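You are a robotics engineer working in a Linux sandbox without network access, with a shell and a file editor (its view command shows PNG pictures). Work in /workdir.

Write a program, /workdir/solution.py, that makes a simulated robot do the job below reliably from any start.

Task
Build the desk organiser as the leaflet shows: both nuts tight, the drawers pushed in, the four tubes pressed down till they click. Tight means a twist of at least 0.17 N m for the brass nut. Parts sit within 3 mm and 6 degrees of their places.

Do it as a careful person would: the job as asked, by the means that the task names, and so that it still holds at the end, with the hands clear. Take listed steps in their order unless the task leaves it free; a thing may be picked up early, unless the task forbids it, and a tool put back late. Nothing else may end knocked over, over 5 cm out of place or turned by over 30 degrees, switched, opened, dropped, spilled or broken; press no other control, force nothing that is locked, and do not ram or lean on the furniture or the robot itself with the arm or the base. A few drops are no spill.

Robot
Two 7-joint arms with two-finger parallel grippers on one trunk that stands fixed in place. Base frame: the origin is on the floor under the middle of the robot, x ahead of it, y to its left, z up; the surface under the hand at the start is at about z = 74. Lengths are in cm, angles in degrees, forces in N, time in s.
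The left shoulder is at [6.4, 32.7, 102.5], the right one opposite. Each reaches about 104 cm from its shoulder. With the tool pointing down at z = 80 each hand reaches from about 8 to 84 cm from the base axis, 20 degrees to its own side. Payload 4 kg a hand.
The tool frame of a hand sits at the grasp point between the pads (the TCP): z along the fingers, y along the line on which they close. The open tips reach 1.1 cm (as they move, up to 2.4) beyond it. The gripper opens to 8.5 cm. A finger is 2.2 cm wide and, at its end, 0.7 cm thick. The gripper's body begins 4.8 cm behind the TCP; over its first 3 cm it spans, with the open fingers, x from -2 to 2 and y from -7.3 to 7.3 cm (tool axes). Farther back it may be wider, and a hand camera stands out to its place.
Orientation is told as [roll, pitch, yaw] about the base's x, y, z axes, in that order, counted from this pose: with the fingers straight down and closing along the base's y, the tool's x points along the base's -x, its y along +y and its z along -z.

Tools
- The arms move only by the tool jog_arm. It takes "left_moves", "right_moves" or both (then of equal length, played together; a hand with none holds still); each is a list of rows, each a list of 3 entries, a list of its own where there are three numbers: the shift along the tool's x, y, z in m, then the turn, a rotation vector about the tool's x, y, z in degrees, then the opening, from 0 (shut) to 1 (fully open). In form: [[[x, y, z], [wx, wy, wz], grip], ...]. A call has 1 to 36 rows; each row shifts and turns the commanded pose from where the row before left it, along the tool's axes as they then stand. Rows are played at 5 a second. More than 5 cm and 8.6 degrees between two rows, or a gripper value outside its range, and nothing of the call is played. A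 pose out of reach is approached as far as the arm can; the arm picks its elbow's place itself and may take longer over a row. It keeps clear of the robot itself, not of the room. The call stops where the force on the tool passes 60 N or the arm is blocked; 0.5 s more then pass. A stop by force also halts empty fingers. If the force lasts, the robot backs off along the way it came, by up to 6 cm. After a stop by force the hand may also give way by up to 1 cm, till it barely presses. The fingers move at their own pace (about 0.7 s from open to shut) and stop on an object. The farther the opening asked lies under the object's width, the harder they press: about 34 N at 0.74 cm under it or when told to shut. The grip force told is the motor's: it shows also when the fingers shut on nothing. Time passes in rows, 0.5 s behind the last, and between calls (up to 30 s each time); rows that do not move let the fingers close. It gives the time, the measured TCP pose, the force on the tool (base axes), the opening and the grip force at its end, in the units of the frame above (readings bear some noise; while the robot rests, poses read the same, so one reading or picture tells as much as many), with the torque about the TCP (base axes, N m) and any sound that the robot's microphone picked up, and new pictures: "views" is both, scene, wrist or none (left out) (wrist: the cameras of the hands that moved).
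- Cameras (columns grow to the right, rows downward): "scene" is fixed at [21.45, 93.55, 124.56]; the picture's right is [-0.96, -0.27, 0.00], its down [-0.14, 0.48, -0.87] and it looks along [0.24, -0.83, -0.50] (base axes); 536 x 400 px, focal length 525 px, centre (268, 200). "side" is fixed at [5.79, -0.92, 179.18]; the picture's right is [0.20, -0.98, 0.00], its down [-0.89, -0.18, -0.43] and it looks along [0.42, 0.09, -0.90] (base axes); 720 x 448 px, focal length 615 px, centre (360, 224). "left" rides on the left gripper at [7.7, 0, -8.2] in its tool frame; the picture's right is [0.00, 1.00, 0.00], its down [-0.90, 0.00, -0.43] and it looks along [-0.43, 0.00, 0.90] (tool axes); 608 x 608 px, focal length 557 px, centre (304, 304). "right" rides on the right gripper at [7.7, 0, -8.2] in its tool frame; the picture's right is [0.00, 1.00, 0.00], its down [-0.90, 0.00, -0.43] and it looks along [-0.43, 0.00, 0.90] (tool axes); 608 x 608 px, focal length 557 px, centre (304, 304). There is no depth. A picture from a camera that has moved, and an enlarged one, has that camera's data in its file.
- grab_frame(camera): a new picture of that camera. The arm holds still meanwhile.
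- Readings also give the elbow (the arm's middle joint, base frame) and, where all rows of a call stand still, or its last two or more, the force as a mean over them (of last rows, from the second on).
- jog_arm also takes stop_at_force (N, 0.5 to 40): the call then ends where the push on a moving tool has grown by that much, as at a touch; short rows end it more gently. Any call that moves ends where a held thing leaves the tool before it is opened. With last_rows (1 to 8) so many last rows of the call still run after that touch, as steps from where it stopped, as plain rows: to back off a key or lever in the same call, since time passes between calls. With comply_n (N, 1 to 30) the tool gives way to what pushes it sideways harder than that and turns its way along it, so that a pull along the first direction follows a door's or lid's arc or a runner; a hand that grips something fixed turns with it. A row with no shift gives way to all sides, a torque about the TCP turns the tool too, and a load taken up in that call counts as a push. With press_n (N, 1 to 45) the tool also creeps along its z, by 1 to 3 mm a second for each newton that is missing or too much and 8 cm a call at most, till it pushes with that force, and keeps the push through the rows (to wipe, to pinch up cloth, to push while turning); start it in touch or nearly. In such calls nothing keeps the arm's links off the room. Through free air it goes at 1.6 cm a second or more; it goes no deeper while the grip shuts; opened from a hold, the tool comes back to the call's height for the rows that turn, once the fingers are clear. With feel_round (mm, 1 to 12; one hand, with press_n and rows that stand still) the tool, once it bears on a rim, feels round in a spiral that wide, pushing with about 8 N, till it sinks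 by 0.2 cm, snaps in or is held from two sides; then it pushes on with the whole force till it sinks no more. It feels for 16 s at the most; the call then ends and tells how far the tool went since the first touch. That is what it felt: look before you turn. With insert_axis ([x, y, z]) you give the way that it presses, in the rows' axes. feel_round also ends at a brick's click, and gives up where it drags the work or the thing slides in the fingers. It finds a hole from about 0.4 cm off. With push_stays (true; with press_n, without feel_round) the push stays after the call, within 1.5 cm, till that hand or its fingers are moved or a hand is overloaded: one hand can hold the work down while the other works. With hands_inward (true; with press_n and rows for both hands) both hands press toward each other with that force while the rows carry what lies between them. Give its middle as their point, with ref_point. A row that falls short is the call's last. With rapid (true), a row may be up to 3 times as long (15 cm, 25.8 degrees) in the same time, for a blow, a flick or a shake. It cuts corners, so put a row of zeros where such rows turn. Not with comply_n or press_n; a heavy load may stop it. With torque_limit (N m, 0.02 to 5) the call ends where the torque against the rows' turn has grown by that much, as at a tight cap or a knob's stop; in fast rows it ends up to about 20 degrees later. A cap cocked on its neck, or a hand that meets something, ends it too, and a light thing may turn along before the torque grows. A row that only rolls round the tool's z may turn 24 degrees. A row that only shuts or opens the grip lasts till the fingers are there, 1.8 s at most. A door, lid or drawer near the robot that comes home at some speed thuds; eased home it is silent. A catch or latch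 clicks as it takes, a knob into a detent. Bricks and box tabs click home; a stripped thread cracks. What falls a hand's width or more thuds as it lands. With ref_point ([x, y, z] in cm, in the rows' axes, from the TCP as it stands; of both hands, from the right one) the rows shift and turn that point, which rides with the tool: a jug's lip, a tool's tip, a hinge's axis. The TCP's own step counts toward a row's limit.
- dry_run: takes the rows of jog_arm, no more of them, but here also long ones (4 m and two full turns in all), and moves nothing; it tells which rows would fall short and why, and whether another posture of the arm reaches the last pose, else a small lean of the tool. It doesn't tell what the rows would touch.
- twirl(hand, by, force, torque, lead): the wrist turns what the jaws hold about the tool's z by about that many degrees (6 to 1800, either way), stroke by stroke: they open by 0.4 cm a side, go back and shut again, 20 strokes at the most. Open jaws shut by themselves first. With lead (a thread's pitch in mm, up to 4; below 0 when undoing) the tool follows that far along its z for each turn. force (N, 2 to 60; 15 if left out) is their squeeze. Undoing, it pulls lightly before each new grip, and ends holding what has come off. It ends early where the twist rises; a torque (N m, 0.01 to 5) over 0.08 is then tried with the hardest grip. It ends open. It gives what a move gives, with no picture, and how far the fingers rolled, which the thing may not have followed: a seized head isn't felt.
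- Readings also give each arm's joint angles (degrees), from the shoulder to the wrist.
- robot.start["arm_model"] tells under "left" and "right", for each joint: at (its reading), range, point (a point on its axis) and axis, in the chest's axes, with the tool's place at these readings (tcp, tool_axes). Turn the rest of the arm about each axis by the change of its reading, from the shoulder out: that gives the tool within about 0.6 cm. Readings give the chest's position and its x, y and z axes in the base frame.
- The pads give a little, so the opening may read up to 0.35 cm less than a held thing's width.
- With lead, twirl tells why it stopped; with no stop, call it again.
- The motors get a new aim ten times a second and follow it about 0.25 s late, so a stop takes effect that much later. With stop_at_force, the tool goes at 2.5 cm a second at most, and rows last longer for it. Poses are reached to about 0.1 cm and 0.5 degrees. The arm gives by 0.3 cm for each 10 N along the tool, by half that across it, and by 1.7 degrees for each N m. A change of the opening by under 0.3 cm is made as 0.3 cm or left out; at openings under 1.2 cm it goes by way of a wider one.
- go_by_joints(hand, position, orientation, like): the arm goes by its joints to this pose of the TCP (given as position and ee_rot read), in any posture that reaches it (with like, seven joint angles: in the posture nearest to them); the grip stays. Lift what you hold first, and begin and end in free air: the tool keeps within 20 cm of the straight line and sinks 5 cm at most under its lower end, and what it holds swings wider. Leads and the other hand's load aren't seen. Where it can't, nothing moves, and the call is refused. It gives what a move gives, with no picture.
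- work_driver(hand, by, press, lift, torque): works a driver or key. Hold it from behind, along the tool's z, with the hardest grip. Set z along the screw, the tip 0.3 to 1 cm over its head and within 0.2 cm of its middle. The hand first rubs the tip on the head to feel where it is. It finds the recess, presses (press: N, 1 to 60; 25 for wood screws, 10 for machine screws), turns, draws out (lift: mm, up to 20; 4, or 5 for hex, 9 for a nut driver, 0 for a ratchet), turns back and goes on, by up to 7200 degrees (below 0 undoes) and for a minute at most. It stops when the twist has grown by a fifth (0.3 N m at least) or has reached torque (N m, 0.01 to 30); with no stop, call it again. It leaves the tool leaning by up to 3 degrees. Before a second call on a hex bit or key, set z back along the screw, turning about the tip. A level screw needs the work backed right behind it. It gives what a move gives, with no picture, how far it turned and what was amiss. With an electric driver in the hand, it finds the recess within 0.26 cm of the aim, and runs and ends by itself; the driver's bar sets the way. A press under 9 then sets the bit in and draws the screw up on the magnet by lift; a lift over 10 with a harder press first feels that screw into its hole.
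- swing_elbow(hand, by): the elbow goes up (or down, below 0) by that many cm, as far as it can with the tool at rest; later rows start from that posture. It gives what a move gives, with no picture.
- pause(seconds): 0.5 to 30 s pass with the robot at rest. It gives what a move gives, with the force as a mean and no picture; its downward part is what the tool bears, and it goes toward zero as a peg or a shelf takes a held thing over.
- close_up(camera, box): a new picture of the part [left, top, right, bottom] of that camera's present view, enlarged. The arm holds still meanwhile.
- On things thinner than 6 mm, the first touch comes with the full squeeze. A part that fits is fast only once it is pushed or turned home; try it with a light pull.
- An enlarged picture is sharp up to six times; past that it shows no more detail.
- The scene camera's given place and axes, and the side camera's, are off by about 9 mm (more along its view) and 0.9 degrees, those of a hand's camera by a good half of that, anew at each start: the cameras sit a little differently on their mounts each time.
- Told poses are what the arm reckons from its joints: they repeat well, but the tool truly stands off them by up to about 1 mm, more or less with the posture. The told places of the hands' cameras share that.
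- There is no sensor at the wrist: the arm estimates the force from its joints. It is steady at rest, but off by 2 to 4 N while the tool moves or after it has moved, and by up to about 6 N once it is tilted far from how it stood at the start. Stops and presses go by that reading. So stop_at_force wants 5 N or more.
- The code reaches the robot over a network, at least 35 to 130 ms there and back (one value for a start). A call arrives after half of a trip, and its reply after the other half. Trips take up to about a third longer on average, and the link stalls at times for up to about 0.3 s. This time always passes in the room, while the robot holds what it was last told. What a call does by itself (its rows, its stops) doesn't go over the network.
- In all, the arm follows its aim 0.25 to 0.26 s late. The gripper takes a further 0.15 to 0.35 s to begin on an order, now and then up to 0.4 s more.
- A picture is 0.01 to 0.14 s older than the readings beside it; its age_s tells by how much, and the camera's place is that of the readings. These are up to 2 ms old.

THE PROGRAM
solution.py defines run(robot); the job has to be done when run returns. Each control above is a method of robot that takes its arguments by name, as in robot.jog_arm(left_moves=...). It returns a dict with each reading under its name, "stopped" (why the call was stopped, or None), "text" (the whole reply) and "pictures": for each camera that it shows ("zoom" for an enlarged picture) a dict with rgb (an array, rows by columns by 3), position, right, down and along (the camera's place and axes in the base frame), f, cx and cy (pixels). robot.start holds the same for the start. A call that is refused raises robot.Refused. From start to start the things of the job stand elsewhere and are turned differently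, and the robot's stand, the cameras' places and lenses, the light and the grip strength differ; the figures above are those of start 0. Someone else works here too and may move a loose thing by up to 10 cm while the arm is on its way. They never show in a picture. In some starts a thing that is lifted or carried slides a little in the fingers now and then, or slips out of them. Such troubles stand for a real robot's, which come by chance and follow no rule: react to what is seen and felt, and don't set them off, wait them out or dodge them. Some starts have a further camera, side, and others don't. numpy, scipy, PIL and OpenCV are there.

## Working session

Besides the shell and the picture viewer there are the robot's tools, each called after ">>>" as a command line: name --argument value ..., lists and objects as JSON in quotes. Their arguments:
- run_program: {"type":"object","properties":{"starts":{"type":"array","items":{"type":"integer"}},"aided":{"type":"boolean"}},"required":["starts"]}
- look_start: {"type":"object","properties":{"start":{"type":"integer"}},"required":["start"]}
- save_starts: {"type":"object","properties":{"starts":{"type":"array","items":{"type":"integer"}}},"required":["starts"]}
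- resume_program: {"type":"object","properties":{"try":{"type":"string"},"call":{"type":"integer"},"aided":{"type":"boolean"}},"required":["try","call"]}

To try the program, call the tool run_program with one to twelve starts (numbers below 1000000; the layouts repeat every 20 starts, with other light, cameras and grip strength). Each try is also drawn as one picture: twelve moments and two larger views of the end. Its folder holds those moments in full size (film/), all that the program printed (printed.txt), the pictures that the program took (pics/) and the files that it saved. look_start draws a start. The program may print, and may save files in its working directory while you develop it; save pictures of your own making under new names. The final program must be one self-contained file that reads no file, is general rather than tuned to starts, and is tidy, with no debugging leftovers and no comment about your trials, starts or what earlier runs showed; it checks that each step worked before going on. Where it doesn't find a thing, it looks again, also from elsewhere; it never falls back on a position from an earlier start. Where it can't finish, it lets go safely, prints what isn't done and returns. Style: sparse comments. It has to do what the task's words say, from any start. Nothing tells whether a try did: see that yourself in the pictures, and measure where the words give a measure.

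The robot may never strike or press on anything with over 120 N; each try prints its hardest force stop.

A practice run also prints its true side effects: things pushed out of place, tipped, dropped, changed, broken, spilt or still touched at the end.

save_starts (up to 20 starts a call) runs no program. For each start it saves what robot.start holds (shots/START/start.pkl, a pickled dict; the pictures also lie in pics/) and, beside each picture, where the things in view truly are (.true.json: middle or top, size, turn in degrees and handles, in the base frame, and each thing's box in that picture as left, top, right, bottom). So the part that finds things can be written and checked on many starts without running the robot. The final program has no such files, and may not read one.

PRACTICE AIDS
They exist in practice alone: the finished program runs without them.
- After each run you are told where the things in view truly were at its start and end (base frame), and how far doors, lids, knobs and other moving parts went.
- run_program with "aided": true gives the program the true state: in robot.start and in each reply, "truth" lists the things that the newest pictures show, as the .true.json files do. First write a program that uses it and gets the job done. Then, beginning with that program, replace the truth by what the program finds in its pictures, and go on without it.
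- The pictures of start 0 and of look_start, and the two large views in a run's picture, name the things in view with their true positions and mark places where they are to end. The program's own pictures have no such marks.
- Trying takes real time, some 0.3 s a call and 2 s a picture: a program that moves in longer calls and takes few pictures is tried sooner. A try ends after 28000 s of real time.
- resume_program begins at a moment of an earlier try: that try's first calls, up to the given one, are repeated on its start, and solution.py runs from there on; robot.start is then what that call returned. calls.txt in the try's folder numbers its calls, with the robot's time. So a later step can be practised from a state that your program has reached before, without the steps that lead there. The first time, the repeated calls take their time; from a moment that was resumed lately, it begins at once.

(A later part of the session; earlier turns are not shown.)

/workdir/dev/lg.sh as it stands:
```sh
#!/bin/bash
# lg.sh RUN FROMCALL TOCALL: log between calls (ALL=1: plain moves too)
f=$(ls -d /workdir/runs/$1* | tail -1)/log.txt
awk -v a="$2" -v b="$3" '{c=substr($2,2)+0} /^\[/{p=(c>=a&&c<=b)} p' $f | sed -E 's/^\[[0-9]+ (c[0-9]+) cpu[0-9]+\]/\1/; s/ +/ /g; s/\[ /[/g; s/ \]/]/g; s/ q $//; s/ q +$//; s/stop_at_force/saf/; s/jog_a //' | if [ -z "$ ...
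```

```bash
cd /workdir; cat src/c_hand.py
```

```text
FULL_OPENING, REACH = 8.5, 72.6
CAMERA = Pose((7.7, 0, -8.2), turn(Y, -25.4) @ turn(Z, 90))


def view_pose(target, distance, yaw=0.0, pitch=0.0):
    """The tool pose from which the hand's camera looks at the target."""
    R = tool_pose((0, 0, 0), yaw, pitch).R
    return Pose(target - R @ (distance * CAMERA.R[:, 2] + CAMERA.p), R)


class Hand:
    """One arm with its gripper and camera; keeps the commanded pose, since the rows are steps from it."""

    def __init__(self, robot, side):
        self.robot, self.side = robot, side
        self.sign = 1 if side == "left" else -1
        start = robot.start
        self.arm = Arm(start["arm_model"][side], Pose(start["chest position"], np.array(start["chest axes"]).T))
        self.load, self.held, self.grasp = None, None, None
        self.mount, self.white, self.clicks, self.shunned = CAMERA, None, 0, []
        self.read(start)
        self.aim, self.readings, self.opening = self.pose, 1, self.width

    def read(self, reply):
        def get(key):
            return np.array(reply[f"{self.side}_{key}"], float)

        self.clicks += bool(re.search("heard:.*(snap|click)", reply.get("text", "")))
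        self.pose = Pose(get("position"), Rotation.from_euler("xyz", get("ee_rot"), degrees=True).as_matrix() @ DOWN)
        self.q, self.force = get("joint angles"), get("force")
        self.width, self.finger_force = float(get("width")), float(get("finger_force"))
        if self.load and self.width < max(self.grasp.width - 1.5, self.grasp.width / 2):
            self.reckon(afresh=True)
            raise Dropped(f"the {self.load.kind} slipped out of the fingers")
        return reply

    def reckon(self, afresh=False):
        """The arm comes to rest a little off its commanded pose; the running mean of the readings tells that pose."""
        self.readings = 1 if afresh else min(self.readings + 1, 4)
        self.aim = self.aim.nudged(self.aim.offset(self.pose) / self.readings)

    def look(self):
        picture = self.robot.grab_frame(camera=self.side)["pictures"][self.side]
        return View(picture, self.pose.p, self.mount, self.width, self.white)

    def call(self, control, **arguments):
        """A control that moves the hand by itself."""
        reply = self.read(getattr(self.robot, control)(hand=self.side, **arguments))
        self.reckon(afresh=True)
        return reply

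    def rows(self, poses):
        grip = float(np.clip(self.opening / FULL_OPENING, 0, 1))
        steps = [a.offset(b) for a, b in zip([self.aim] + poses, poses)]
        return [[(d[:3] / 100).tolist(), d[3:].tolist(), grip] for d in steps]

    def play(self, poses, **options):
        """Plays the poses as rows; tells whether they ran without a stop."""
        poses = through([self.aim, *poses], step=4.9, degrees=8.5)
        for i in range(0, len(poses), 36):
            part = poses[i:i + 36]
            reply = self.read(self.robot.jog_arm(**{self.side + "_moves": self.rows(part)}, **options))
            if reply["stopped"] or (i + 36 < len(poses) and self.pose.gap(part[-1])[0] > 2.0):
                self.reckon(afresh=True)
                return False
            self.aim = part[-1]
        return True

    def travel(self, poses):
        """Plays poses through free air and makes sure of the last."""
        poses = [self.eased(p) for p in poses]
        for _ in range(2):
            ran = self.play(poses)
            shift, twist = self.pose.gap(poses[-1])
            self.reckon(afresh=not ran or shift > 0.3 or twist > 1.2)
            if not ran or (shift < 0.35 and twist < 1.5):
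                break
            poses = between(self.aim, poses[-1], step=2) + poses[-1:]
        if not ran or shift > 1.0 or twist > 3.0:
            raise Trouble(f"the {self.side} hand was stopped on its way")

    def move(self, *goals, step=3.0):
        self.travel(through([self.aim, *goals], step=step))

    def touch(self, goal, force, step=0.2):
        """Moves toward the goal till it meets that force, and lets up where it has not got there."""
        way = unit(goal.p - self.aim.p)
        ran = self.play(between(self.aim, goal, step=step), stop_at_force=force)
        got = goal.shifted(way * ((self.pose.p - goal.p) @ way))
        if not ran:
            self.aim = got
        elif norm(got.p - goal.p) > 0.4:
            self.play(between(goal, got))

    def wiggle(self, radius, depth):
        """Circles on the spot while it bears down, so that a chamfer finds its hole."""
        middle = self.aim.up(-depth)
        ring = [Pose(middle.p + radius * turn(Z, a) @ X, turn(Z, 3 * radius * np.sin(np.radians(1.5 * a))) @ middle.R)
                for a in range(0, 720, 30)]
        self.play([middle, *ring, middle])

    def settle(self, goal, points=(0, 0, 0), way=Z):
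        """In free air: steps up to the goal again till these points of the tool are in line with their places."""
        for _ in range(8):
            self.play(between(self.aim, goal.up(0.4).nudged([0, 0, 0, 0, 0, 1.2])) + [goal, goal])
            self.reckon()
            if abs(np.cross(self.pose @ points - goal @ points, way)).max() < 0.05:
                break

    def set_opening(self, opening):
        if abs(opening - self.opening) > 0.05:
            self.opening = opening
            self.play([self.aim])

    def strain(self, tool):
        """How awkward a tool pose is for this arm; infinite where it is out of reach."""
        stretch, tilt = norm(self.arm.stretch(tool)), angle(tool.R[:, 2], -Z)
        wrist = tool.along(-WRIST).p[:2]
        if not 27 < stretch < REACH + 0.05 or tilt > 63 or norm(wrist) < 13 or norm(wrist - self.arm.shoulder[:2] * (1, -1)) < 20:
            return np.inf
        return ((tilt / 30) ** 2 + 0.45 * (1 + tool.R[0, 0]) + (max(stretch - 67, 0) / 4) ** 2
                + (max(36 - stretch, 0) / 6) ** 2 + 0.01 * max(-self.sign * tool.p[1], 0)
                + sum(5 for p in self.shunned if norm(p.p - tool.p) < 9 and p.gap(tool)[1] < 10))

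    def eased(self, tool, pivot=None, limit=REACH):
        """The pose, leaned about the pivot or the TCP till the arm reaches it."""
        pivot = tool.p if pivot is None else pivot
        for _ in range(12):
            stretch = self.arm.stretch(tool)
            if norm(stretch) < limit + 0.04:
                break
            R = turn(unit(np.cross(stretch, Z)), min(1.9 * (norm(stretch) - limit), 4))
            tool = Pose(pivot + R @ (tool.p - pivot), R @ tool.R)
        return tool

    def room_along(self, q, poses):
        return self.arm.follow(q, map(self.eased, poses))

    def reaches(self, route, later=()):
        """Asks the robot; the other arm will have left by the time of the later poses."""
        poses = [*route, *later]
        few = [self.eased(p) for p in poses[::-1][::len(poses) // 34 + 1][::-1]]
        try:
            text = self.robot.dry_run(**{self.side + "_moves": self.rows(few)})["text"]
        except self.robot.Refused:
            return True
        return "fall short" not in text or (bool(later) and "other arm" in text and self.reaches(route))

    def over(self, pose, safe):
        return self.eased(pose.at_height(safe), limit=REACH - 1.5) if pose.p[2] < safe else pose

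    def routes(self, start, goal, safe):
        lift, over = self.over(start, safe), self.over(goal, safe)
        for laps in (0, 1, -1):
            across = between(lift, over, laps)
            if laps == 0 or len(across) <= 42:
                yield between(start, lift) + across + between(over, goal, step=2.5)

    def station(self, R):
        """A pose in free air on the arm's own side."""
        return Pose(vec(40, 26 * self.sign, 108) + 12 * R[:, 2] * (1, 1, 0), R)

    def postures_for(self, goal, then, safe):
        """Postures at the station from which the goal and the poses after it can be reached, best first."""
        station = self.station(goal.R)
        path = through([station, self.over(goal, safe), goal, *then], step=7, degrees=12)
        outward = self.sign * unit(np.cross(Z, self.arm.stretch(station)))
        scored = []
        for q in self.arm.postures(station):
            swing = outward @ (self.arm.forward(q)[1][3] - self.arm.shoulder)
            room = min(self.room_along(q, path), self.arm.margin(q)) if swing > -5 else -1
            if room >= 0:
                scored.append((min(room, 30) - 0.4 * abs(swing - 12) - 0.02 * abs(q - self.q).max(), room, q))
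        return [s[1:] for s in sorted(scored, key=lambda s: -s[0])]

    def can_go(self, goal, then, safe):
        later = through([goal, *then], step=7, degrees=12)
        return (any(self.room_along(self.q, route + later) >= 0 for route in self.routes(self.aim, goal, safe))
                or bool(self.postures_for(goal, then, safe)))

    def route(self, goal, then, safe):
        """A way to the goal, if need be after a change of posture, that leaves the poses after it in reach."""
        later = through([goal, *then], step=7, degrees=12)

        def direct(need):
            for route in self.routes(self.aim, goal, safe):
                if self.room_along(self.q, route + later) >= need and self.reaches(route, later):
                    return route

        route, postures = direct(0 if self.load else 5), None
        for need in (5, 0):
            if not route and not need:
                route = direct(0)
            if not route and postures is None:
                postures = self.postures_for(goal, then, safe)
            for q in [q for room, q in postures if (room >= 5) == bool(need)][:3] if not route else ():
                if not route and self.change_posture(self.station(goal.R), q):
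                    route = direct(0)
        return route

    def go(self, goal, then=(), safe=100.0):
        """Travels to the goal, no lower than safe on the way across."""
        route = self.route(goal, then, safe) or (len(then) > 2 and self.route(goal, then[:2], safe))
        if not route:
            self.shunned.append(goal)
            raise Trouble(f"the {self.side} hand does not reach {np.round(goal.p)}")
        self.travel(route + [goal])

    def change_posture(self, goal, q):
        lift = self.aim.at_height(max(self.aim.p[2], 100.0))
        if norm(self.aim.p - self.station(lift.R).p) > 1:
            self.play([self.eased(p) for p in through([self.aim, lift, self.station(lift.R)], step=3)])
            self.reckon(afresh=True)
        if self.aim.p[2] < 92:
            return False
        rpy = Rotation.from_matrix(goal.R @ DOWN).as_euler("xyz", degrees=True)
        try:
            self.call("go_by_joints", position=goal.p.tolist(), orientation=rpy.tolist(), like=q.tolist())
        except self.robot.Refused:
            return False
        return self.pose.gap(goal)[0] < 2
```

```bash
cd /workdir; cat src/i_handling.py; grep -n -i "reel" src/d_parts.py src/g_grasps.py src/f_world.py src/h_eyes.py
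```

```text
class Handler(Eyes):
    """Taking parts, passing them from hand to hand and setting them down."""

    def __init__(self, robot):
        super().__init__(robot)
        self.planner, self.dragged = Planner(self.world, self.hands), []

    def confirm(self, thing, pose, views):
        """Finds the thing near that pose in close pictures."""
        world, kind, spot = self.world, thing.kind, (pose @ thing.shape.middle)[:2]
        fit = world.refit(kind, pose, views, [thing])
        if fit.support < 0.75 and len(views) > 1:
            newest = world.refit(kind, pose, views[-1:], [thing])
            fit = fit if 0.45 < newest.support < fit.support else newest
        best = world.right_way_round(kind, fit, [thing])
        for other in world.find(kind, views[-1:], spot - 3, spot + 3, [thing], loose=True) if best.support < 0.8 else ():
            if other.support > max(best.support + 0.12, 0.7) and other.count > 0.6 * best.count / len(best.views):
                best = other
        if best.support < 0.55 or best.colour < 0.4:
            self.look_again(thing)
            raise Trouble(f"the {kind} is not where it was")
        thing.pose = best.pose
        same = nearest_likeness(kind, best.pose, pose)
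        if best is not fit and (same.gap(pose)[0] > 0.8 or same.gap(pose)[1] > 10):
            raise Trouble(f"the {kind} lies otherwise than it seemed")
        return same

    def pick(self, thing, stance, later):
        hand, grasp = stance.hand, stance.grasp
        hand.set_opening(grasp.opening)
        self.go(hand, stance.hover, later)
        views = [hand.look()]
        pose = self.confirm(thing, stance.pose, views)
        hand.move((pose @ grasp.tool).along(-3.0))
        views.append(hand.look())
        pose = self.confirm(thing, pose, views)
        try:
            self.grip(hand, thing, grasp, pose)
        except Trouble:
            thing.sure = False
            hand.shunned.append(pose @ grasp.tool)
            raise
        self.world.things.remove(thing)
        hand.move(hand.aim.up(1.5), step=0.5)

    def grip(self, hand, thing, grasp, pose):
        tool = pose @ grasp.tool
        hand.move(tool.along(-2.6))
        hand.touch(tool, 8, 0.5)
        if hand.pose.gap(tool)[0] > 0.3:
            raise Trouble(f"the fingers met something on their way to the {thing.kind}")
        hand.set_opening(max(grasp.width - 2, 0))
        if abs(hand.width - grasp.width) > 0.3:
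            hand.set_opening(grasp.opening)
            raise Trouble(f"the fingers missed the {thing.kind}")
        held = hand.pose.inv @ pose
        R = aligning(held.R @ grasp.tool.R[:, 1], Y) @ held.R
        hand.load, hand.grasp, hand.held = thing, grasp, Pose(held @ grasp.point * (1, 0, 1) - R @ grasp.point, R)

    def put_off(self, hand):
        """Enters the held part among the things on the table."""
        thing, hand.load = hand.load, None
        thing.pose = hand.pose @ hand.held
        self.world.things.append(thing)
        return thing

    def let_go(self, hand):
        hand.set_opening(hand.grasp.opening)
        hand.move(hand.aim.along(-HOVER))

    def feel_hold(self, hand, view, doubt=0.0):
        """Finds how the part sits in the fingers; tells whether it has moved between the pads or shows poorly."""
        own = norm(view.tool.p - hand.pose.p) < 1
        tool = view.tool if own else hand.pose
        shape, pose, point = hand.load.shape, tool @ hand.held, hand.grasp.point
        blockers = [] if own else self.in_the_way(loads=False) + self.world.blockers()

        def fitted(start, down, swing):
            about = np.eye(6)
            about[:3, 3:] = -np.radians(np.cross(np.eye(3), point))
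            turns = (0.7, swing, 0.5) if own or doubt else (0.3, swing, 0.15)
            prior = spread(vec(0.1, 0.06, down) + doubt, turns, (tool.inv @ start).R.T)
            if hand.load.kind in ROUND:
                prior[3:, 3:] += 10 * np.outer(ROUND[hand.load.kind], ROUND[hand.load.kind])
            return Fit(shape, start, [view], about.T @ prior @ about, blockers, 0.25 + doubt)

        stayed = fitted(pose, 0.07, 1.5)
        fits = [fitted(p, 0.25, 4) for p in slides(view, shape, pose, point, tool, blockers, not own and stayed.support < 0.6)]
        fits = [f for f in fits if f.support > max(stayed.support + 0.06, 0.6) and f.colour > 0.35
                and (not own or (f.pose @ point - pose @ point) @ tool.R[:, 2] > -0.06)]
        fit = max(fits, key=lambda f: f.support, default=stayed)
        doubtful = fit is not stayed or fit.quality < 0.72
        if doubtful:
            fits = [fitted(p, 0.25, 4) for p in swings(view, shape, pose, point, tool)]
            fit = max((f for f in fits if f.quality > max(fit.quality + 0.1, 0.5)), key=lambda f: f.quality, default=fit)
        if fit.support < 0.5 or fit.colour < 0.25 or (hand.load.kind == "drawer" and fit.marks < -0.5):
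            raise Trouble(f"the {hand.load.kind} is not made out in the fingers")
        hand.held = tool.inv @ fit.pose
        if hand.held.inv.gap(hand.grasp.tool)[1] > 9:
            hand.grasp = copy.copy(hand.grasp)
            hand.grasp.tool = hand.held.inv
            raise Trouble(f"the {hand.load.kind} has turned in the fingers")
        return doubtful

    def look_at_hold(self, hand, target):
        """Lets the other hand's camera see the held part from the side, with the organiser as the mark."""
        square_on = hand.sign * (heading(hand.aim.R[:, 1]) - self.floor.pose.yaw)
        watcher = self.watch(hand, target, np.clip(wrap(square_on - 55, 180) + 55, 20, 75))
        view, base = self.side_view(watcher), self.floor.pose
        self.fix_base(view)
        shift = base @ self.floor.pose.inv
        if norm(shift @ target - target) < 0.4:
            view.tool, view.camera = shift @ view.tool, shift @ view.camera
            self.move_base(base)
            self.feel_hold(hand, view)
        else:
            self.feel_hold(hand, view, 0.1)

    def pass_on(self, give, take, later):
        giver, taker = give.hand, take.hand
        thing = giver.load
        self.go(giver, give.tool, [give.hover])
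        self.feel_hold(giver, giver.look())
        taker.set_opening(take.grasp.opening)
        pose = giver.pose @ giver.held @ give.pose.inv @ take.pose
        self.go(taker, (pose @ take.grasp.tool).along(-HOVER - 4), later, alone=False)
        views = []
        for back in (HOVER + 4, HOVER - 1, 3.0):
            taker.move((pose @ take.grasp.tool).along(-back))
            views.append(taker.look())
        fit = self.world.fit(thing.kind, pose, views, extra=self.in_the_way(loads=False), reach=0.3, slack=0.6)
        self.grip(taker, thing, take.grasp, fit.pose if fit.support > 0.65 else pose)
        giver.load = None
        giver.set_opening(give.grasp.opening)
        giver.move(giver.aim.along(-HOVER - 3))

    def set_down(self, hand, place):
        self.go(hand, place.tool.up(3), [place.tool, place.hover])
        with contextlib.suppress(Trouble):
            self.feel_hold(hand, hand.look())
        below = (place.pose @ hand.load.shape.corners)[:, 2].min()
        low = min((hand.aim @ hand.held @ hand.load.shape.corners)[:, 2].min() - below,
                  (hand.aim @ gripper(hand.width).corners)[:, 2].min() - self.world.table - 0.05)
        hand.touch(hand.aim.up(-low), 7, 0.3)
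        self.put_off(hand)
        self.let_go(hand)

    def free_spots(self, thing, near):
        """Level places with room for the thing and the fingers, before the organiser or on a tray, nearest first."""
        world, radius = self.world, min(thing.shape.radius, 5.5)
        spots = np.vstack([grid((-6, -12), (4, 12), 2) + self.spare[:2]]
                          + [(t.pose @ lifted(grid((-12, -8), (12, 8), 2), 0))[:, :2] for t in world.all("board")])
        rings = np.vstack([circle(r, n=16) for r in (0.3 * radius, 0.65 * radius, 0.9 * radius, radius + 1.5)])
        for spot in sorted(spots, key=lambda s: norm((s - near[:2]) * (2, 1))):
            levels = world.level(rings[:48] + spot, [thing])
            points = lifted(rings + spot, levels[0] + 0.6)
            if np.ptp(levels) < 0.1 and not any(clearance(t.shape.prisms, t.pose.inv @ points).min() < 0.5
                                                for t in world.things if t is not thing):
                yield vec(*spot, levels[0])

    def layings(self, thing):
        """For each way to rest, from upright on, free poses: before the organiser, or close by."""
        spots = list(itertools.islice(self.free_spots(thing, self.spare), 2))
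        spots += [s for s in itertools.islice(self.free_spots(thing, thing.middle), 1) if norm((s - thing.middle)[:2]) < 5]
        for rest in sorted((r[0] for r in RESTS[thing.kind] if not r[3]), key=lambda r: r.tilt):
            rest = rest.shifted(-(rest @ thing.shape.middle) * (1, 1, 0))
            poses = [flat(*spot, yaw) @ rest for spot in spots
                     for yaw in (range(0, 360, 45) if rest.tilt or thing.kind != "nut" else (0,))]
            yield [p for p in poses if self.world.room(thing.shape, p.up(0.5), [thing]) > 0.4]

    def put_away(self, hand):
        """Sets the held part down on a free place, or else where it came from."""
        thing, pose = hand.load, hand.aim @ hand.held
        low = min((pose @ thing.shape.corners)[:, 2].min(), (hand.aim @ gripper(0).corners)[:, 2].min() - 0.8)
        as_held = [pose.shifted(spot - vec(*(pose @ thing.shape.middle)[:2], low))
                   for spot in itertools.islice(self.free_spots(thing, self.spare), 0, 40, 4)]
        back = Stance(hand, hand.grasp, nearest_likeness(thing.kind, thing.pose, pose), 0)
        places = (place for goals in [*self.layings(thing), as_held]
                  for place in self.planner.stances(thing.kind, goals, hand, hand.grasp, [], 3) if place.reachable)
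        thing.sure = False
        self.set_down(hand, next(places, back))

    def lift_out(self, thing, *_):
        """Takes a part out of a tight spot by any hold, and sets it down in the open."""
        for find in (self.planner.picks, self.planner.last_resorts):
            for pick in sorted(find(thing), key=lambda s: s.cost)[:16]:
                later = [pick.tool, pick.tool.up(HOVER)]
                if pick.hand.can_go(pick.hover, later, 92):
                    self.pick(thing, pick, later)
                    self.put_away(pick.hand)
                    return True
        return False

    def clear_round(self, thing, *_):
        """Sets a loose part that hems this one in down elsewhere."""
        gaps = {t: room_between(thing.shape, thing.pose, t.shape, t.pose, 3) for t in self.world.loose() if t is not thing}
        thing.sure = False
        return any(self.lift_out(other) for other in sorted(gaps, key=gaps.get) if gaps[other] < 3)

    def shove(self, thing, shift, high=False):
        """Slides a thing over the table with the shut fingertips, or tips it; tells whether a hand could get at it."""
        for hand, tool, on_top in itertools.islice(self.planner.presses(thing, shift, high), 4):
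            later = [tool, tool.shifted(shift), tool.shifted(shift).along(-HOVER)]
            if hand.can_go(tool.along(-HOVER), later, 92):
                hand.set_opening(0)
                self.go(hand, tool.along(-HOVER), later)
                hand.touch(tool.along(-1), 8, 0.5)
                if hand.pose.gap(tool)[0] > 1.5:
                    thing.sure = False
                    raise Trouble(f"the fingers met something on their way to the {thing.kind}")
                hand.touch(tool.along(1.0 * on_top), 5)
                limits = {"press_n": 7, "stop_at_force": 18} if on_top else {"stop_at_force": 14 if thing.seat else 7}
                hand.play(between(hand.aim, hand.aim.shifted(shift), step=0.4), **limits)
                hand.reckon(afresh=True)
                hand.move(hand.aim.shifted(-0.3 * unit(shift) * (not on_top)).along(-1), hand.aim.along(-HOVER))
                self.find_base()
                return True
        return False

    def tip_up(self, thing, *_):
        """Tips a deck that lies on its edge back toward upright."""
        if thing.kind != "deck" or thing.pose.tilt < 80:
            return False
        thing.sure = False
        return self.shove(thing, -9 * unit(thing.pose.R[:, 2] * (1, 1, 0)), high=True)

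    def make_way(self, thing, *_):
        """Nudges the organiser away from a part that lies close beside it."""
        floor, local = self.floor, self.floor.pose.inv @ thing.middle
        away = floor.pose.R @ ((np.clip(local, floor.shape.low, floor.shape.high) - local) * (1, 1, 0))
        skip = [t for t in self.world.things if t.seat or t is thing]
        for length in (3.5, 2.7, 2.0) if 0 < norm(away) < thing.shape.radius + 2.5 else ():
            end = floor.pose.shifted((length - 0.6) * unit(away))
            if norm(end.p - self.home) < 4.2 and self.world.room(floor.shape, end.up(0.2), skip) > 0.1:
                thing.sure = False
                return self.shove(self.deck if self.deck.seat else floor, length * unit(away))
        return False

    def drag(self, thing, picks, suits):
        """Slides a part that the fingers cannot get round into the open."""
        def cost(option):
            climb, shift, end = option
            then = self.planner.picks(thing, end)
            tried = sum(norm(place - thing.middle) < 2.5 and angle(way, shift) < 40 for place, way in self.dragged)
            return climb + tried + (len(then) < len(picks) + 3) + 0.3 * (not suits(then))

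        if thing.kind == "reel" or (RESTS[thing.kind][0][3] and abs(thing.pose.R[2, 2]) > 0.97):
            return False
        for _, shift, _ in sorted(self.planner.clearings(thing, self.floor.pose.p)[:24], key=cost):
            if self.shove(thing, shift):
                self.dragged.append((thing.middle, shift))
                self.look_again(thing, shift / 2)
                return True
        return False

    def relay(self, thing, picks, suits):
        """Sets a part down on the free table in a pose that suits, or from which it can be turned nearer to upright."""
        rests = list(self.layings(thing))
        for goals in rests:
            pairs = [pair for goal in goals for pair in self.planner.direct(thing, picks, [goal], fine=False)[:2]]
            for pick, place in sorted(pairs, key=lambda p: p[0].cost + p[1].cost + p[0].pose.gap(p[1].pose)[0] / 10)[:24]:
                later = [pick.tool, pick.tool.up(HOVER), place.tool.up(HOVER), place.tool, place.hover]
                if pick.hand.can_go(pick.hover, later, 92):
                    then, tilt = self.planner.picks(thing, place.pose), place.pose.tilt
                    ahead = [p for poses in rests for p in poses[::3] if p.tilt + 20 < tilt < thing.pose.tilt + 20]
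                    if suits(then) or self.planner.direct(thing, then, ahead, fine=False):
                        self.pick(thing, pick, later)
                        self.set_down(pick.hand, place)
                        return True
        return False
src/d_parts.py:202:    "reel": Shape([Prism(circle(2.4, n=48), -0.95, 0.95, "tape", ALONG_Y), Prism(circle(1.44), -0.96, 0.96, "red", ALONG_Y),
src/g_grasps.py:58:    elif kind == "reel":
src/g_grasps.py:85:            "nut": [((0, 0, 0.7), Z, 1.4)], "reel": [((0, 0, 0), Y, 3.9)]}.get(kind, [])
src/g_grasps.py:96:        return spins + [half @ s for s in spins] if kind == "reel" else spins
src/g_grasps.py:114:    mine = pose.R @ (X if kind == "reel" else Y)
src/f_world.py:12:    "reel": [(Pose(1.6 * Z), 180, 0.45, True), (resting("reel"), 180, 0.45, False),
src/f_world.py:13:             (resting("reel", X, 63.5), 360, 0.45, False), (resting("reel", X, 90), 0, 0.45, False)],
src/f_world.py:28:KIT = {"divider": 1, "reel": 1, "drawer": 2, "wall": 3, "cheek": 2, "blue": 1, "pink": 1, "green": 1, "yellow": 1, "nut": 2}
src/f_world.py:30:ROUND = {"nut": Z, "reel": Y, **{kind: Z for kind in TUBE_LENGTHS}}
```

```bash
cd /workdir; grep -E "HARNESS|PRINT|WIGGLE|SETDOWN|JOB|DRAG" runs/054_start1045/log.txt | cut -c1-150 | tail -42; echo; grep -E "HARNESS|PRINT|WIGGLE|SETDOWN|JOB|DRAG" runs/054_start1048/log.txt | cut -c1-150 | tail -25
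```

```text
[3054 c1242 cpu773]  DRAG cheek [57. -1. 74.] [0. 3.] {}
[3115 c1259 cpu819]  SETDOWN left tool [52.61  0.92 76.53] yaw -0 tilt 0 pt [ 0.    0.   -0.35] w 2.4 cost 10.67
[3126 c1265 cpu820]  DRAG lift True [57.  3. 74.] 94
[3126 c1265 cpu820] PRINT outer cheek: no way to hold the outer cheek was found
[3126 c1265 cpu820] === JOB outer cheek
[3203 c1292 cpu865]  SETDOWN left tool [50.06  0.92 76.4 ] yaw -0 tilt 0 pt [0.  0.  1.3] w 4.2 cost 6.47
[3211 c1298 cpu866]  DRAG lift True [51.  1. 74.] 94
[3260 c1315 cpu898]  SETDOWN left tool [50.06  0.92 76.4 ] yaw -0 tilt 0 pt [0.  0.  1.3] w 4.2 cost 6.47
[3268 c1321 cpu899]  DRAG lift True [51.  1. 74.] 88
[3316 c1338 cpu940]  SETDOWN left tool [50.06  0.92 76.4 ] yaw -0 tilt 0 pt [0.  0.  1.3] w 4.2 cost 6.47
[3324 c1344 cpu941]  DRAG lift True [51.  1. 74.] 91
[3372 c1361 cpu976]  SETDOWN left tool [50.06  0.92 76.4 ] yaw -0 tilt 0 pt [0.  0.  1.3] w 4.2 cost 6.47
[3380 c1367 cpu977]  DRAG lift True [51.  1. 74.] 88
[3430 c1384 cpu1026]  SETDOWN left tool [52.61  0.92 76.53] yaw -0 tilt 0 pt [ 0.    0.   -0.35] w 2.4 cost 10.67
[3438 c1390 cpu1027]  DRAG lift True [51.  1. 74.] 91
[3486 c1407 cpu1063]  SETDOWN left tool [50.06  0.92 76.4 ] yaw -0 tilt 0 pt [0.  0.  1.3] w 4.2 cost 6.47
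[3494 c1413 cpu1064]  DRAG lift True [51.  1. 74.] 91
[3494 c1413 cpu1064] PRINT outer cheek: no way to hold the outer cheek was found
[3608 c1450 cpu1146] === JOB outer cheek
[3794 c1524 cpu1163] === JOB divider
[3816 c1542 cpu1168]  HARNESS swing divider -44
[3830 c1552 cpu1169] PRINT divider: the divider has turned in the fingers
[3849 c1561 cpu1171]  SETDOWN right tool [53.05 -1.16 83.37] yaw -3 tilt 0 pt [0.  0.  5.4] w 0.6 cost 0.00
[3936 c1600 cpu1190] === JOB reel
[4005 c1631 cpu1207]  HARNESS swing reel -54
[4022 c1641 cpu1208] PRINT reel: the reel has turned in the fingers
[4031 c1650 cpu1209] PRINT reel: the left hand does not reach [ 26.  56. 106.]
[4034 c1657 cpu1209] PRINT reel: the left hand does not reach [ 26.  56. 106.]
[4038 c1664 cpu1210] PRINT reel: the left hand does not reach [ 26.  56. 106.]
[4041 c1671 cpu1211] PRINT reel: the left hand does not reach [ 26.  56. 106.]
[4045 c1678 cpu1211] PRINT reel: the left hand does not reach [ 26.  56. 106.]
[4048 c1685 cpu1212] PRINT reel: the left hand does not reach [ 26.  56. 106.]
[4052 c1692 cpu1212] PRINT reel: the left hand does not reach [ 26.  56. 106.]
[4055 c1699 cpu1213] PRINT reel: the left hand does not reach [ 26.  56. 106.]
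[4058 c1706 cpu1214] PRINT reel: the left hand does not reach [ 26.  56. 106.]
[4062 c1713 cpu1214] PRINT reel: the left hand does not reach [ 26.  56. 106.]
[4065 c1720 cpu1215] PRINT reel: the left hand does not reach [ 26.  56. 106.]
[4069 c1727 cpu1215] PRINT reel: the left hand does not reach [ 26.  56. 106.]
[4072 c1734 cpu1216] PRINT reel: the left hand does not reach [ 26.  56. 106.]
[4072 c1734 cpu1216] PRINT reel: given up
[4072 c1734 cpu1216]  SETDOWN left tool [49.52  0.93 77.3 ] yaw -0 tilt 3 pt [0. 0. 0.] w 4.8 cost 0.01
[4103 c1744 cpu1217] PRINT Not done: reel

[1190 c452 cpu131] PRINT green tube: the green slipped out of the fingers
[1327 c523 cpu146] === JOB yellow tube
[1372 c546 cpu149] === JOB blue tube
[1411 c569 cpu153] === JOB pink tube
[1440 c590 cpu154] === JOB inner cheek
[1474 c612 cpu158] === JOB outer cheek
[1499 c630 cpu161] === JOB divider
[1506 c636 cpu163]  HARNESS swing divider -34
[1517 c643 cpu163]  HARNESS late divider drop [0.49 2.69 0.  ]
[1523 c647 cpu163] PRINT divider: the divider slipped out of the fingers
[1914 c755 cpu295] PRINT divider: no loose divider is to be seen
[2271 c846 cpu426] PRINT divider: no loose divider is to be seen
[2666 c949 cpu576] PRINT divider: no loose divider is to be seen
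[2948 c1024 cpu688] PRINT divider: no loose divider is to be seen
[3306 c1111 cpu817] PRINT divider: no loose divider is to be seen
[3614 c1187 cpu940] PRINT divider: no loose divider is to be seen
[3969 c1273 cpu1074] PRINT divider: no loose divider is to be seen
[4308 c1359 cpu1214] PRINT divider: no loose divider is to be seen
[4616 c1436 cpu1327] PRINT divider: no loose divider is to be seen
[4933 c1524 cpu1427] PRINT divider: no loose divider is to be seen
[5273 c1616 cpu1537] PRINT divider: no loose divider is to be seen
[5633 c1717 cpu1654] PRINT divider: no loose divider is to be seen
[5904 c1793 cpu1745] PRINT divider: no loose divider is to be seen
[5904 c1793 cpu1745] PRINT divider: given up
[5920 c1795 cpu1745] PRINT Not done: divider, reel
```

```bash
cd /workdir; ALL=1 W=260 dev/lg.sh 054_start1045 1632 1657 | grep -v FIT; cat src/h_eyes.py
```

```text
c1632 l 9 [52.5 22.57 84.44] [0. -19.5 66.3] F [0.2 -1.5 0.5] w 6.24 0.0 q [58 46 53 101 158 -46 -67] 
c1633 l 2 [52.97 23.87 80.71] [0.1 -19.6 66.3] F [-0.2 -3.8 2.] w 6.24 0.1
c1634 ! l 6 {'saf': 8} [53.33 24.65 78.23] [0.1 -19.6 66.2] F [-0.4 -4.3 1.8] w 6.24 0.0
c1635 l 1 [53.32 24.64 78.23] [0. -19.6 66.2] F [-0.4 -4.5 2.3] w 4.79 29.2
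c1636 l 3 [53.3 24.63 79.79] [0. -19.6 66.2] F [0.7 -4.1 -2.8] w 4.79 28.2
c1637 l 3 [53.4 24.64 86.83] [0.1 -19.6 66.2] F [-1.2 -3.7 -2.] w 4.79 29.0
c1638 l 3 [53.34 24.61 88.24] [0.1 -19.6 66.2] F [-0.8 -3. -1.6] w 4.79 28.7
c1638 PLACE left tool [67.01 -3.55 84.81] yaw -93 tilt 12 pt [0. 0. 0.] w 4.8 cost 2.52
c1640 l 26 [67. -3.53 88.43] [0.1 -12.1 -93.6] F [-2.2 -0.9 0.2] w 4.79 28.1 q [31 62 17 35 153 -81 74] 
c1641 look 305 left [67. -3.53 88.43] y86.4 t167.8
c1641 PRINT reel: the reel has turned in the fingers
c1642 ! pause l 0 {'seconds': 0.5} [66.99 -3.53 88.44] [0.1 -12.1 -93.6] F [-2.3 -0.9 0.3] w 4.79 28.9 q [31 62 17 35 153 -81 74] 
c1643 ! pause r 0 {'seconds': 0.5} [25.95 -55.93 106.04] [-0.2 -0.1 -14.8] F [0. 0.7 -0.2] w 8.51 0.0 q [59 5 116 106 175 -76 44] 
c1644 l 1 [67.02 -3.55 91.4] [-0.2 -12. -93.5] F [-1.9 -1.9 2.4] w 4.79 28.5
c1645 l 17 [39.75 23.35 108.05] [-0.2 -11.9 -93.5] F [1.3 -3. 0.2] w 4.79 28.9 q [25 5 21 97 166 -79 93] 
c1646 REFUSED go_by_joints it found no way there; nothing moved
c1647 REFUSED go_by_joints it found no way there; nothing moved
c1648 REFUSED go_by_joints it found no way there; nothing moved
c1649 REFUSED go_by_joints it found no way there; nothing moved
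c1650 REFUSED go_by_joints it found no way there; nothing moved
c1650 PRINT reel: the left hand does not reach [26. 56. 106.]
c1651 ! pause l 0 {'seconds': 0.5} [39.75 23.35 108.04] [-0.2 -11.9 -93.5] F [1.2 -3. 0.2] w 4.79 28.5 q [25 5 21 97 166 -79 93] 
c1652 ! pause r 0 {'seconds': 0.5} [25.95 -55.93 106.04] [-0.2 -0.1 -14.8] F [0. 0.7 0.1] w 8.51 0.1 q [59 5 116 106 175 -76 44] 
c1653 REFUSED go_by_joints it found no way there; nothing moved
c1654 REFUSED go_by_joints it found no way there; nothing moved
c1655 REFUSED go_by_joints it found no way there; nothing moved
c1656 REFUSED go_by_joints it found no way there; nothing moved
c1657 REFUSED go_by_joints it found no way there; nothing moved
c1657 PRINT reel: the left hand does not reach [26. 56. 106.]


# Views of the table: the spot from the floor's middle, the distance, the yaw and the pitch.
LOOKS = [[(-8, 28, 44, 0, 10), (-5, 31, 34, -50, 5), (-7, -31, 44, 0, 10), (4, -33, 44, 45, 5)],
         [(-14, 29, 34, 40, 10), (-12, -34, 38, -30, 10), (8, -32, 38, 0, 15)]]


class Eyes:
    """Moving about over the table, and keeping the world up to date."""

    def __init__(self, robot):
        self.robot, self.world = robot, World()
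        self.hands = self.left, self.right = Hand(robot, "left"), Hand(robot, "right")
        self.floor = self.deck = self.home = self.spare = None

    def other(self, hand):
        return self.right if hand is self.left else self.left

    def headroom(self, hand, start, goal):
        """The TCP's height at which the hand and its load pass over what stands between the two poses."""
        points = gripper(hand.width).corners
        if hand.load:
            points = np.vstack([points, hand.held @ hand.load.shape.corners])
        path = [start] + between(start, goal, step=3)
        points = np.vstack([points @ p.R.T for p in path])
        points = points[np.argsort(-np.hypot(*points[:, :2].T))]
        reach, low = np.hypot(*points[:, :2].T) + (3 if hand.load else 10), np.minimum.accumulate(points[:, 2])
        need = self.world.table - low[-1]
        for thing in self.world.things:
            hull = thing.pose @ thing.shape.hull
            gaps = np.min([np.hypot(*(hull - p.p)[:, :2].T) for p in path], axis=0)
            over = np.searchsorted(-reach, -gaps)
            if thing.kind != "leaflet":
                need = (hull[:, 2] - low[over - 1])[over > 0].max(initial=need)
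        return need + 2.0

    def go(self, hand, goal, then=(), alone=True):
        if alone:
            self.park(self.other(hand))
        hand.go(goal, then, self.headroom(hand, hand.aim, goal))

    def park(self, hand):
        spot = vec(26, 56 * hand.sign, 106)
        if norm(hand.aim.p - spot) > 3:
            upright = aligning(hand.aim.R[:, 2], -Z) @ hand.aim.R
            level = tool_pose(spot, heading(-upright[:, 0]))
            try:
                self.go(hand, level, alone=False)
            except Trouble:
                self.go(hand, tool_pose(spot), alone=False)

    def look_at(self, hand, target, distance, yaw=0.0, pitch=0.0):
        for more in range(0, 16, 3):
            pose = hand.eased(view_pose(target, distance + more, yaw, pitch), target, 69)
            if self.world.room(gripper(FULL_OPENING), pose) > 1.4:
                break
        self.go(hand, pose)
        return hand.look()

    def looker(self, spot):
        """The free hand that is nearer to the spot, with its fingers out of the way."""
        hand = min(self.hands, key=lambda h: norm(h.arm.shoulder - spot) + 1000 * bool(h.load))
        hand.set_opening(FULL_OPENING)
        return hand

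    def watch(self, busy, target, bearing):
        """Brings the free hand's camera to look at the busy hand's work, from about that bearing on its own side."""
        hand, options = self.other(busy), []
        for yaw, pitch, distance in itertools.product(range(20, 111, 15), (-30, -20, -10, 0), (31, 35, 39, 44)):
            pose = view_pose(target, distance, self.floor.pose.yaw - hand.sign * yaw, pitch)
            options.append((hand.strain(pose) + ((pitch + 28) / 14) ** 2 + ((yaw - bearing) / 25) ** 2 + distance / 6, pose))
        for cost, pose in sorted(options, key=lambda o: o[0]):
            if (cost < np.inf and room_between(gripper(FULL_OPENING), pose, gripper(busy.width), busy.pose, 7) > 6
                    and self.world.room(gripper(FULL_OPENING), pose) > 1.4 and hand.can_go(pose, [], 92)):
                hand.set_opening(FULL_OPENING)
                self.go(hand, pose, alone=False)
                return hand
        raise Trouble(f"the {hand.side} camera cannot look at the work")

    def side_view(self, hand):
        """A picture by the watching hand, with the camera's height set right by the organiser in it."""
        view = hand.look()
        fit = self.world.fit_organiser(self.floor.pose, [view], self.in_the_way(), rise=0.4)
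        if fit.support > 0.7:
            lift = np.clip(self.world.table - fit.pose.p[2], -0.35, 0.35)
            view.tool, view.camera = view.tool.up(lift), view.camera.up(lift)
        return view

    def in_the_way(self, loads=True):
        """The grippers and what they hold, as blockers."""
        return ([(gripper(h.width), h.pose, 0.15) for h in self.hands]
                + [(h.load.shape, h.pose @ h.held, 0.12) for h in self.hands if h.load and loads])

    def survey(self):
        world = self.world
        world.things.clear()
        for hand in self.hands:
            hand.set_opening(FULL_OPENING)
            hand.move(hand.aim.at_height(max(hand.aim.p[2], 104)))
        self.find_floor_and_deck()
        flats, heights = [self.floor, self.deck], []
        for hand in self.hands:
            middle = (self.floor.middle + self.deck.middle) / 2 + vec(0, 3 * hand.sign, -3.5)
            mine = []
            for yaw, pitch in ((0, -8), (-65, 0), (-20, 25), (55, 0), (25, -15), (-40, 10), (80, 10)):
                mine.append(self.look_at(hand, middle, 36, yaw * hand.sign, pitch))
                if len(mine) >= 4:
                    hand.mount, poses, agreed = calibrate(hand.mount, mine, flats)
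                    if agreed >= 4:
                        break
            else:
                raise Trouble(f"the {hand.side} camera's pictures do not agree")
            hand.white = white_of([v.rgb for v in mine])
            for thing, pose in zip(flats, poses):
                thing.pose = pose
            heights.append(poses[0].p[2])
            world.table = np.mean(heights)
        self.home, self.spare, self.floor.seat = self.floor.pose.p, self.deck.pose.p, Pose()
        world.add("leaflet", flat(*(self.floor.pose.p + 11.5 * X)))
        self.take_stock()

    def find_floor_and_deck(self):
        for hand, target in ((self.left, (50, 2)), (self.right, (48, -14)), (self.left, (48, 20)), (self.right, (62, 0))):
            view = self.look_at(hand, vec(*target, self.world.table), 52, 0, 5)
            for kind in ("deck", "floor"):
                if not self.world.all(kind):
                    fits = self.world.find(kind, [view], (20, -45), (85, 45), yaws=(-45, 45), loose=True)
                    if fits and fits[0].quality > 0.62 and fits[0].count > 250:
                        self.world.add(kind, flat(*fits[0].pose.p[:2], self.world.table, fits[0].pose.yaw))
            if self.world.all("floor") and self.world.all("deck"):
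                self.floor, self.deck = self.world.all("floor") + self.world.all("deck")
                return
        raise Trouble("the floor and the deck were not found")

    def take_stock(self):
        """Looks over both sides of the table, and from further places while something is missing."""
        base, views = vec(*self.floor.pose.p[:2], self.world.table + 2), []
        for looks in LOOKS:
            for hand in self.hands:
                hand.set_opening(FULL_OPENING)
                views += [self.look_at(hand, base + vec(x, y, 0), *rest) for x, y, *rest in looks if y * hand.sign > 0]
            if self.stock(views):
                break

    def stock(self, views):
        """Enters the boards and the loose parts that the pictures show; tells whether all are there."""
        world, middle, worst = self.world, self.floor.pose.p[:2], 1.0
        world.things = [t for t in world.things if t.seat or t.kind in ("deck", "leaflet")]
        for low, high in (((-32, 10), (22, 52)), ((-32, -52), (22, -10))):
            pose = world.find_board(views, middle + low, middle + high)
            if pose:
                world.add("board", pose)
        for leaflet in world.all("leaflet"):
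            leaflet.pose = world.find_leaflet(views, middle + (8, -45), middle + (28, 45)) or leaflet.pose
        for (kind, count), loose in itertools.product(KIT.items(), (False, True)):
            missing = count - len(world.all(kind))
            if missing:
                for fit in world.find(kind, views, middle - (30, 52), middle + (26, 48), count=missing, loose=loose):
                    world.add(kind, fit.pose).sure = fit.quality > SURE and fit.pose.tilt < 10
                    worst = min(worst, fit.quality)
        return worst > 0.55 and all(len(world.all(kind)) == count for kind, count in {**KIT, "board": 2}.items())

    def seek(self, kind, near=None):
        """Looks for a loose part: round where it was last, then over the whole table."""
        def look(spot, distance, ways, reach, least):
            hand = self.looker(spot)
            views = [self.look_at(hand, spot, distance, yaw * hand.sign, pitch) for yaw, pitch in ways]
            return next(iter(self.world.find(kind, views, spot[:2] - reach, spot[:2] + reach, loose=True, least=least)), None)

        size, fits = max(SHAPES[kind].radius - 6, 0), []
        spots = [(self.floor.pose.p + vec(x, y, 0), 42) for x, y in ((-8, 0), (-7, 29), (-8, -30), (8, -36), (8, 10), (-12, -44))]
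        for spot, distance in spots if near is None else [(near, 33 + size), *spots]:
            spot = vec(*spot[:2], self.world.table + 2)
            fit = look(spot, distance, ((10, 15), (-50, 15)), distance / 2, 0.38)
            middle = fit and fit.pose @ fit.shape.middle
            if fit and (distance > 35 or fit.quality < 0.85 or norm((middle - spot)[:2]) > 7):
                fit = look(middle, 30 + size, ((0, 15), (-55, 0), (55, 0)), 4, SEEN)
            fits += [fit] if fit else []
            if fit and fit.quality > SURE:
                break
        if not fits:
            raise Trouble(f"no loose {kind} is to be seen")
        fit = max(fits, key=lambda f: f.quality)
        thing = self.world.add(kind, fit.pose)
        self.world.update_near(thing, fit.views)
        return thing

    def look_again(self, thing, shift=0.0):
        self.world.things.remove(thing)
        return self.seek(thing.kind, thing.middle + shift)

    def fix_base(self, view):
        """Finds the organiser again in a picture."""
        world, extra = self.world, self.in_the_way()
        fit = world.fit_organiser(self.floor.pose, [view], extra)
        if fit.support < 0.8:
            poses = shoves(view, fit.shape, self.floor.pose, fit.blockers)
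            fits = [world.fit_organiser(pose, [view], extra, 0.25) for pose in poses]
            best = max(fits + [world.fit_organiser(fit.pose, [view], extra, slack=4)], key=lambda f: f.support)
            fit = best if best.support > fit.support + 0.05 else fit
        if fit.support < 0.62 or fit.count < 20:
            raise Lost("the organiser is not where it was")
        self.move_base(fit.pose)

    def find_base(self):
        """Looks for the organiser round where it was last."""
        last, top = self.floor.pose, next((t for t in self.world.all("deck") if t.seat), self.floor)
        spots = lifted(grid(last.p[:2] - 13, last.p[:2] + 13, 1.0), last.p[2])
        hand = self.looker(last.p)
        for yaw, pitch in ((0, 5), (45, 10), (-45, 10)):
            view = self.look_at(hand, last.p + 3 * Z, 44, yaw, pitch)
            found = search(view, top.shape, top.seat, last.yaw + np.arange(-35, 36, 3.5), spots, 1.0)
            fits = [self.world.fit_organiser(pose @ top.seat.inv, [view], reach=0.8) for _, pose in found[:4]]
            fit = max(fits, key=lambda f: f.support, default=None)
            if fit and fit.support > 0.72:
                return self.move_base(self.world.fit_organiser(fit.pose, [view]).pose)
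        raise Trouble("the organiser is not to be seen")

    def move_base(self, pose):
        self.floor.pose = pose
        for thing in self.world.things:
            if thing.seat:
                thing.pose = pose @ thing.seat
```

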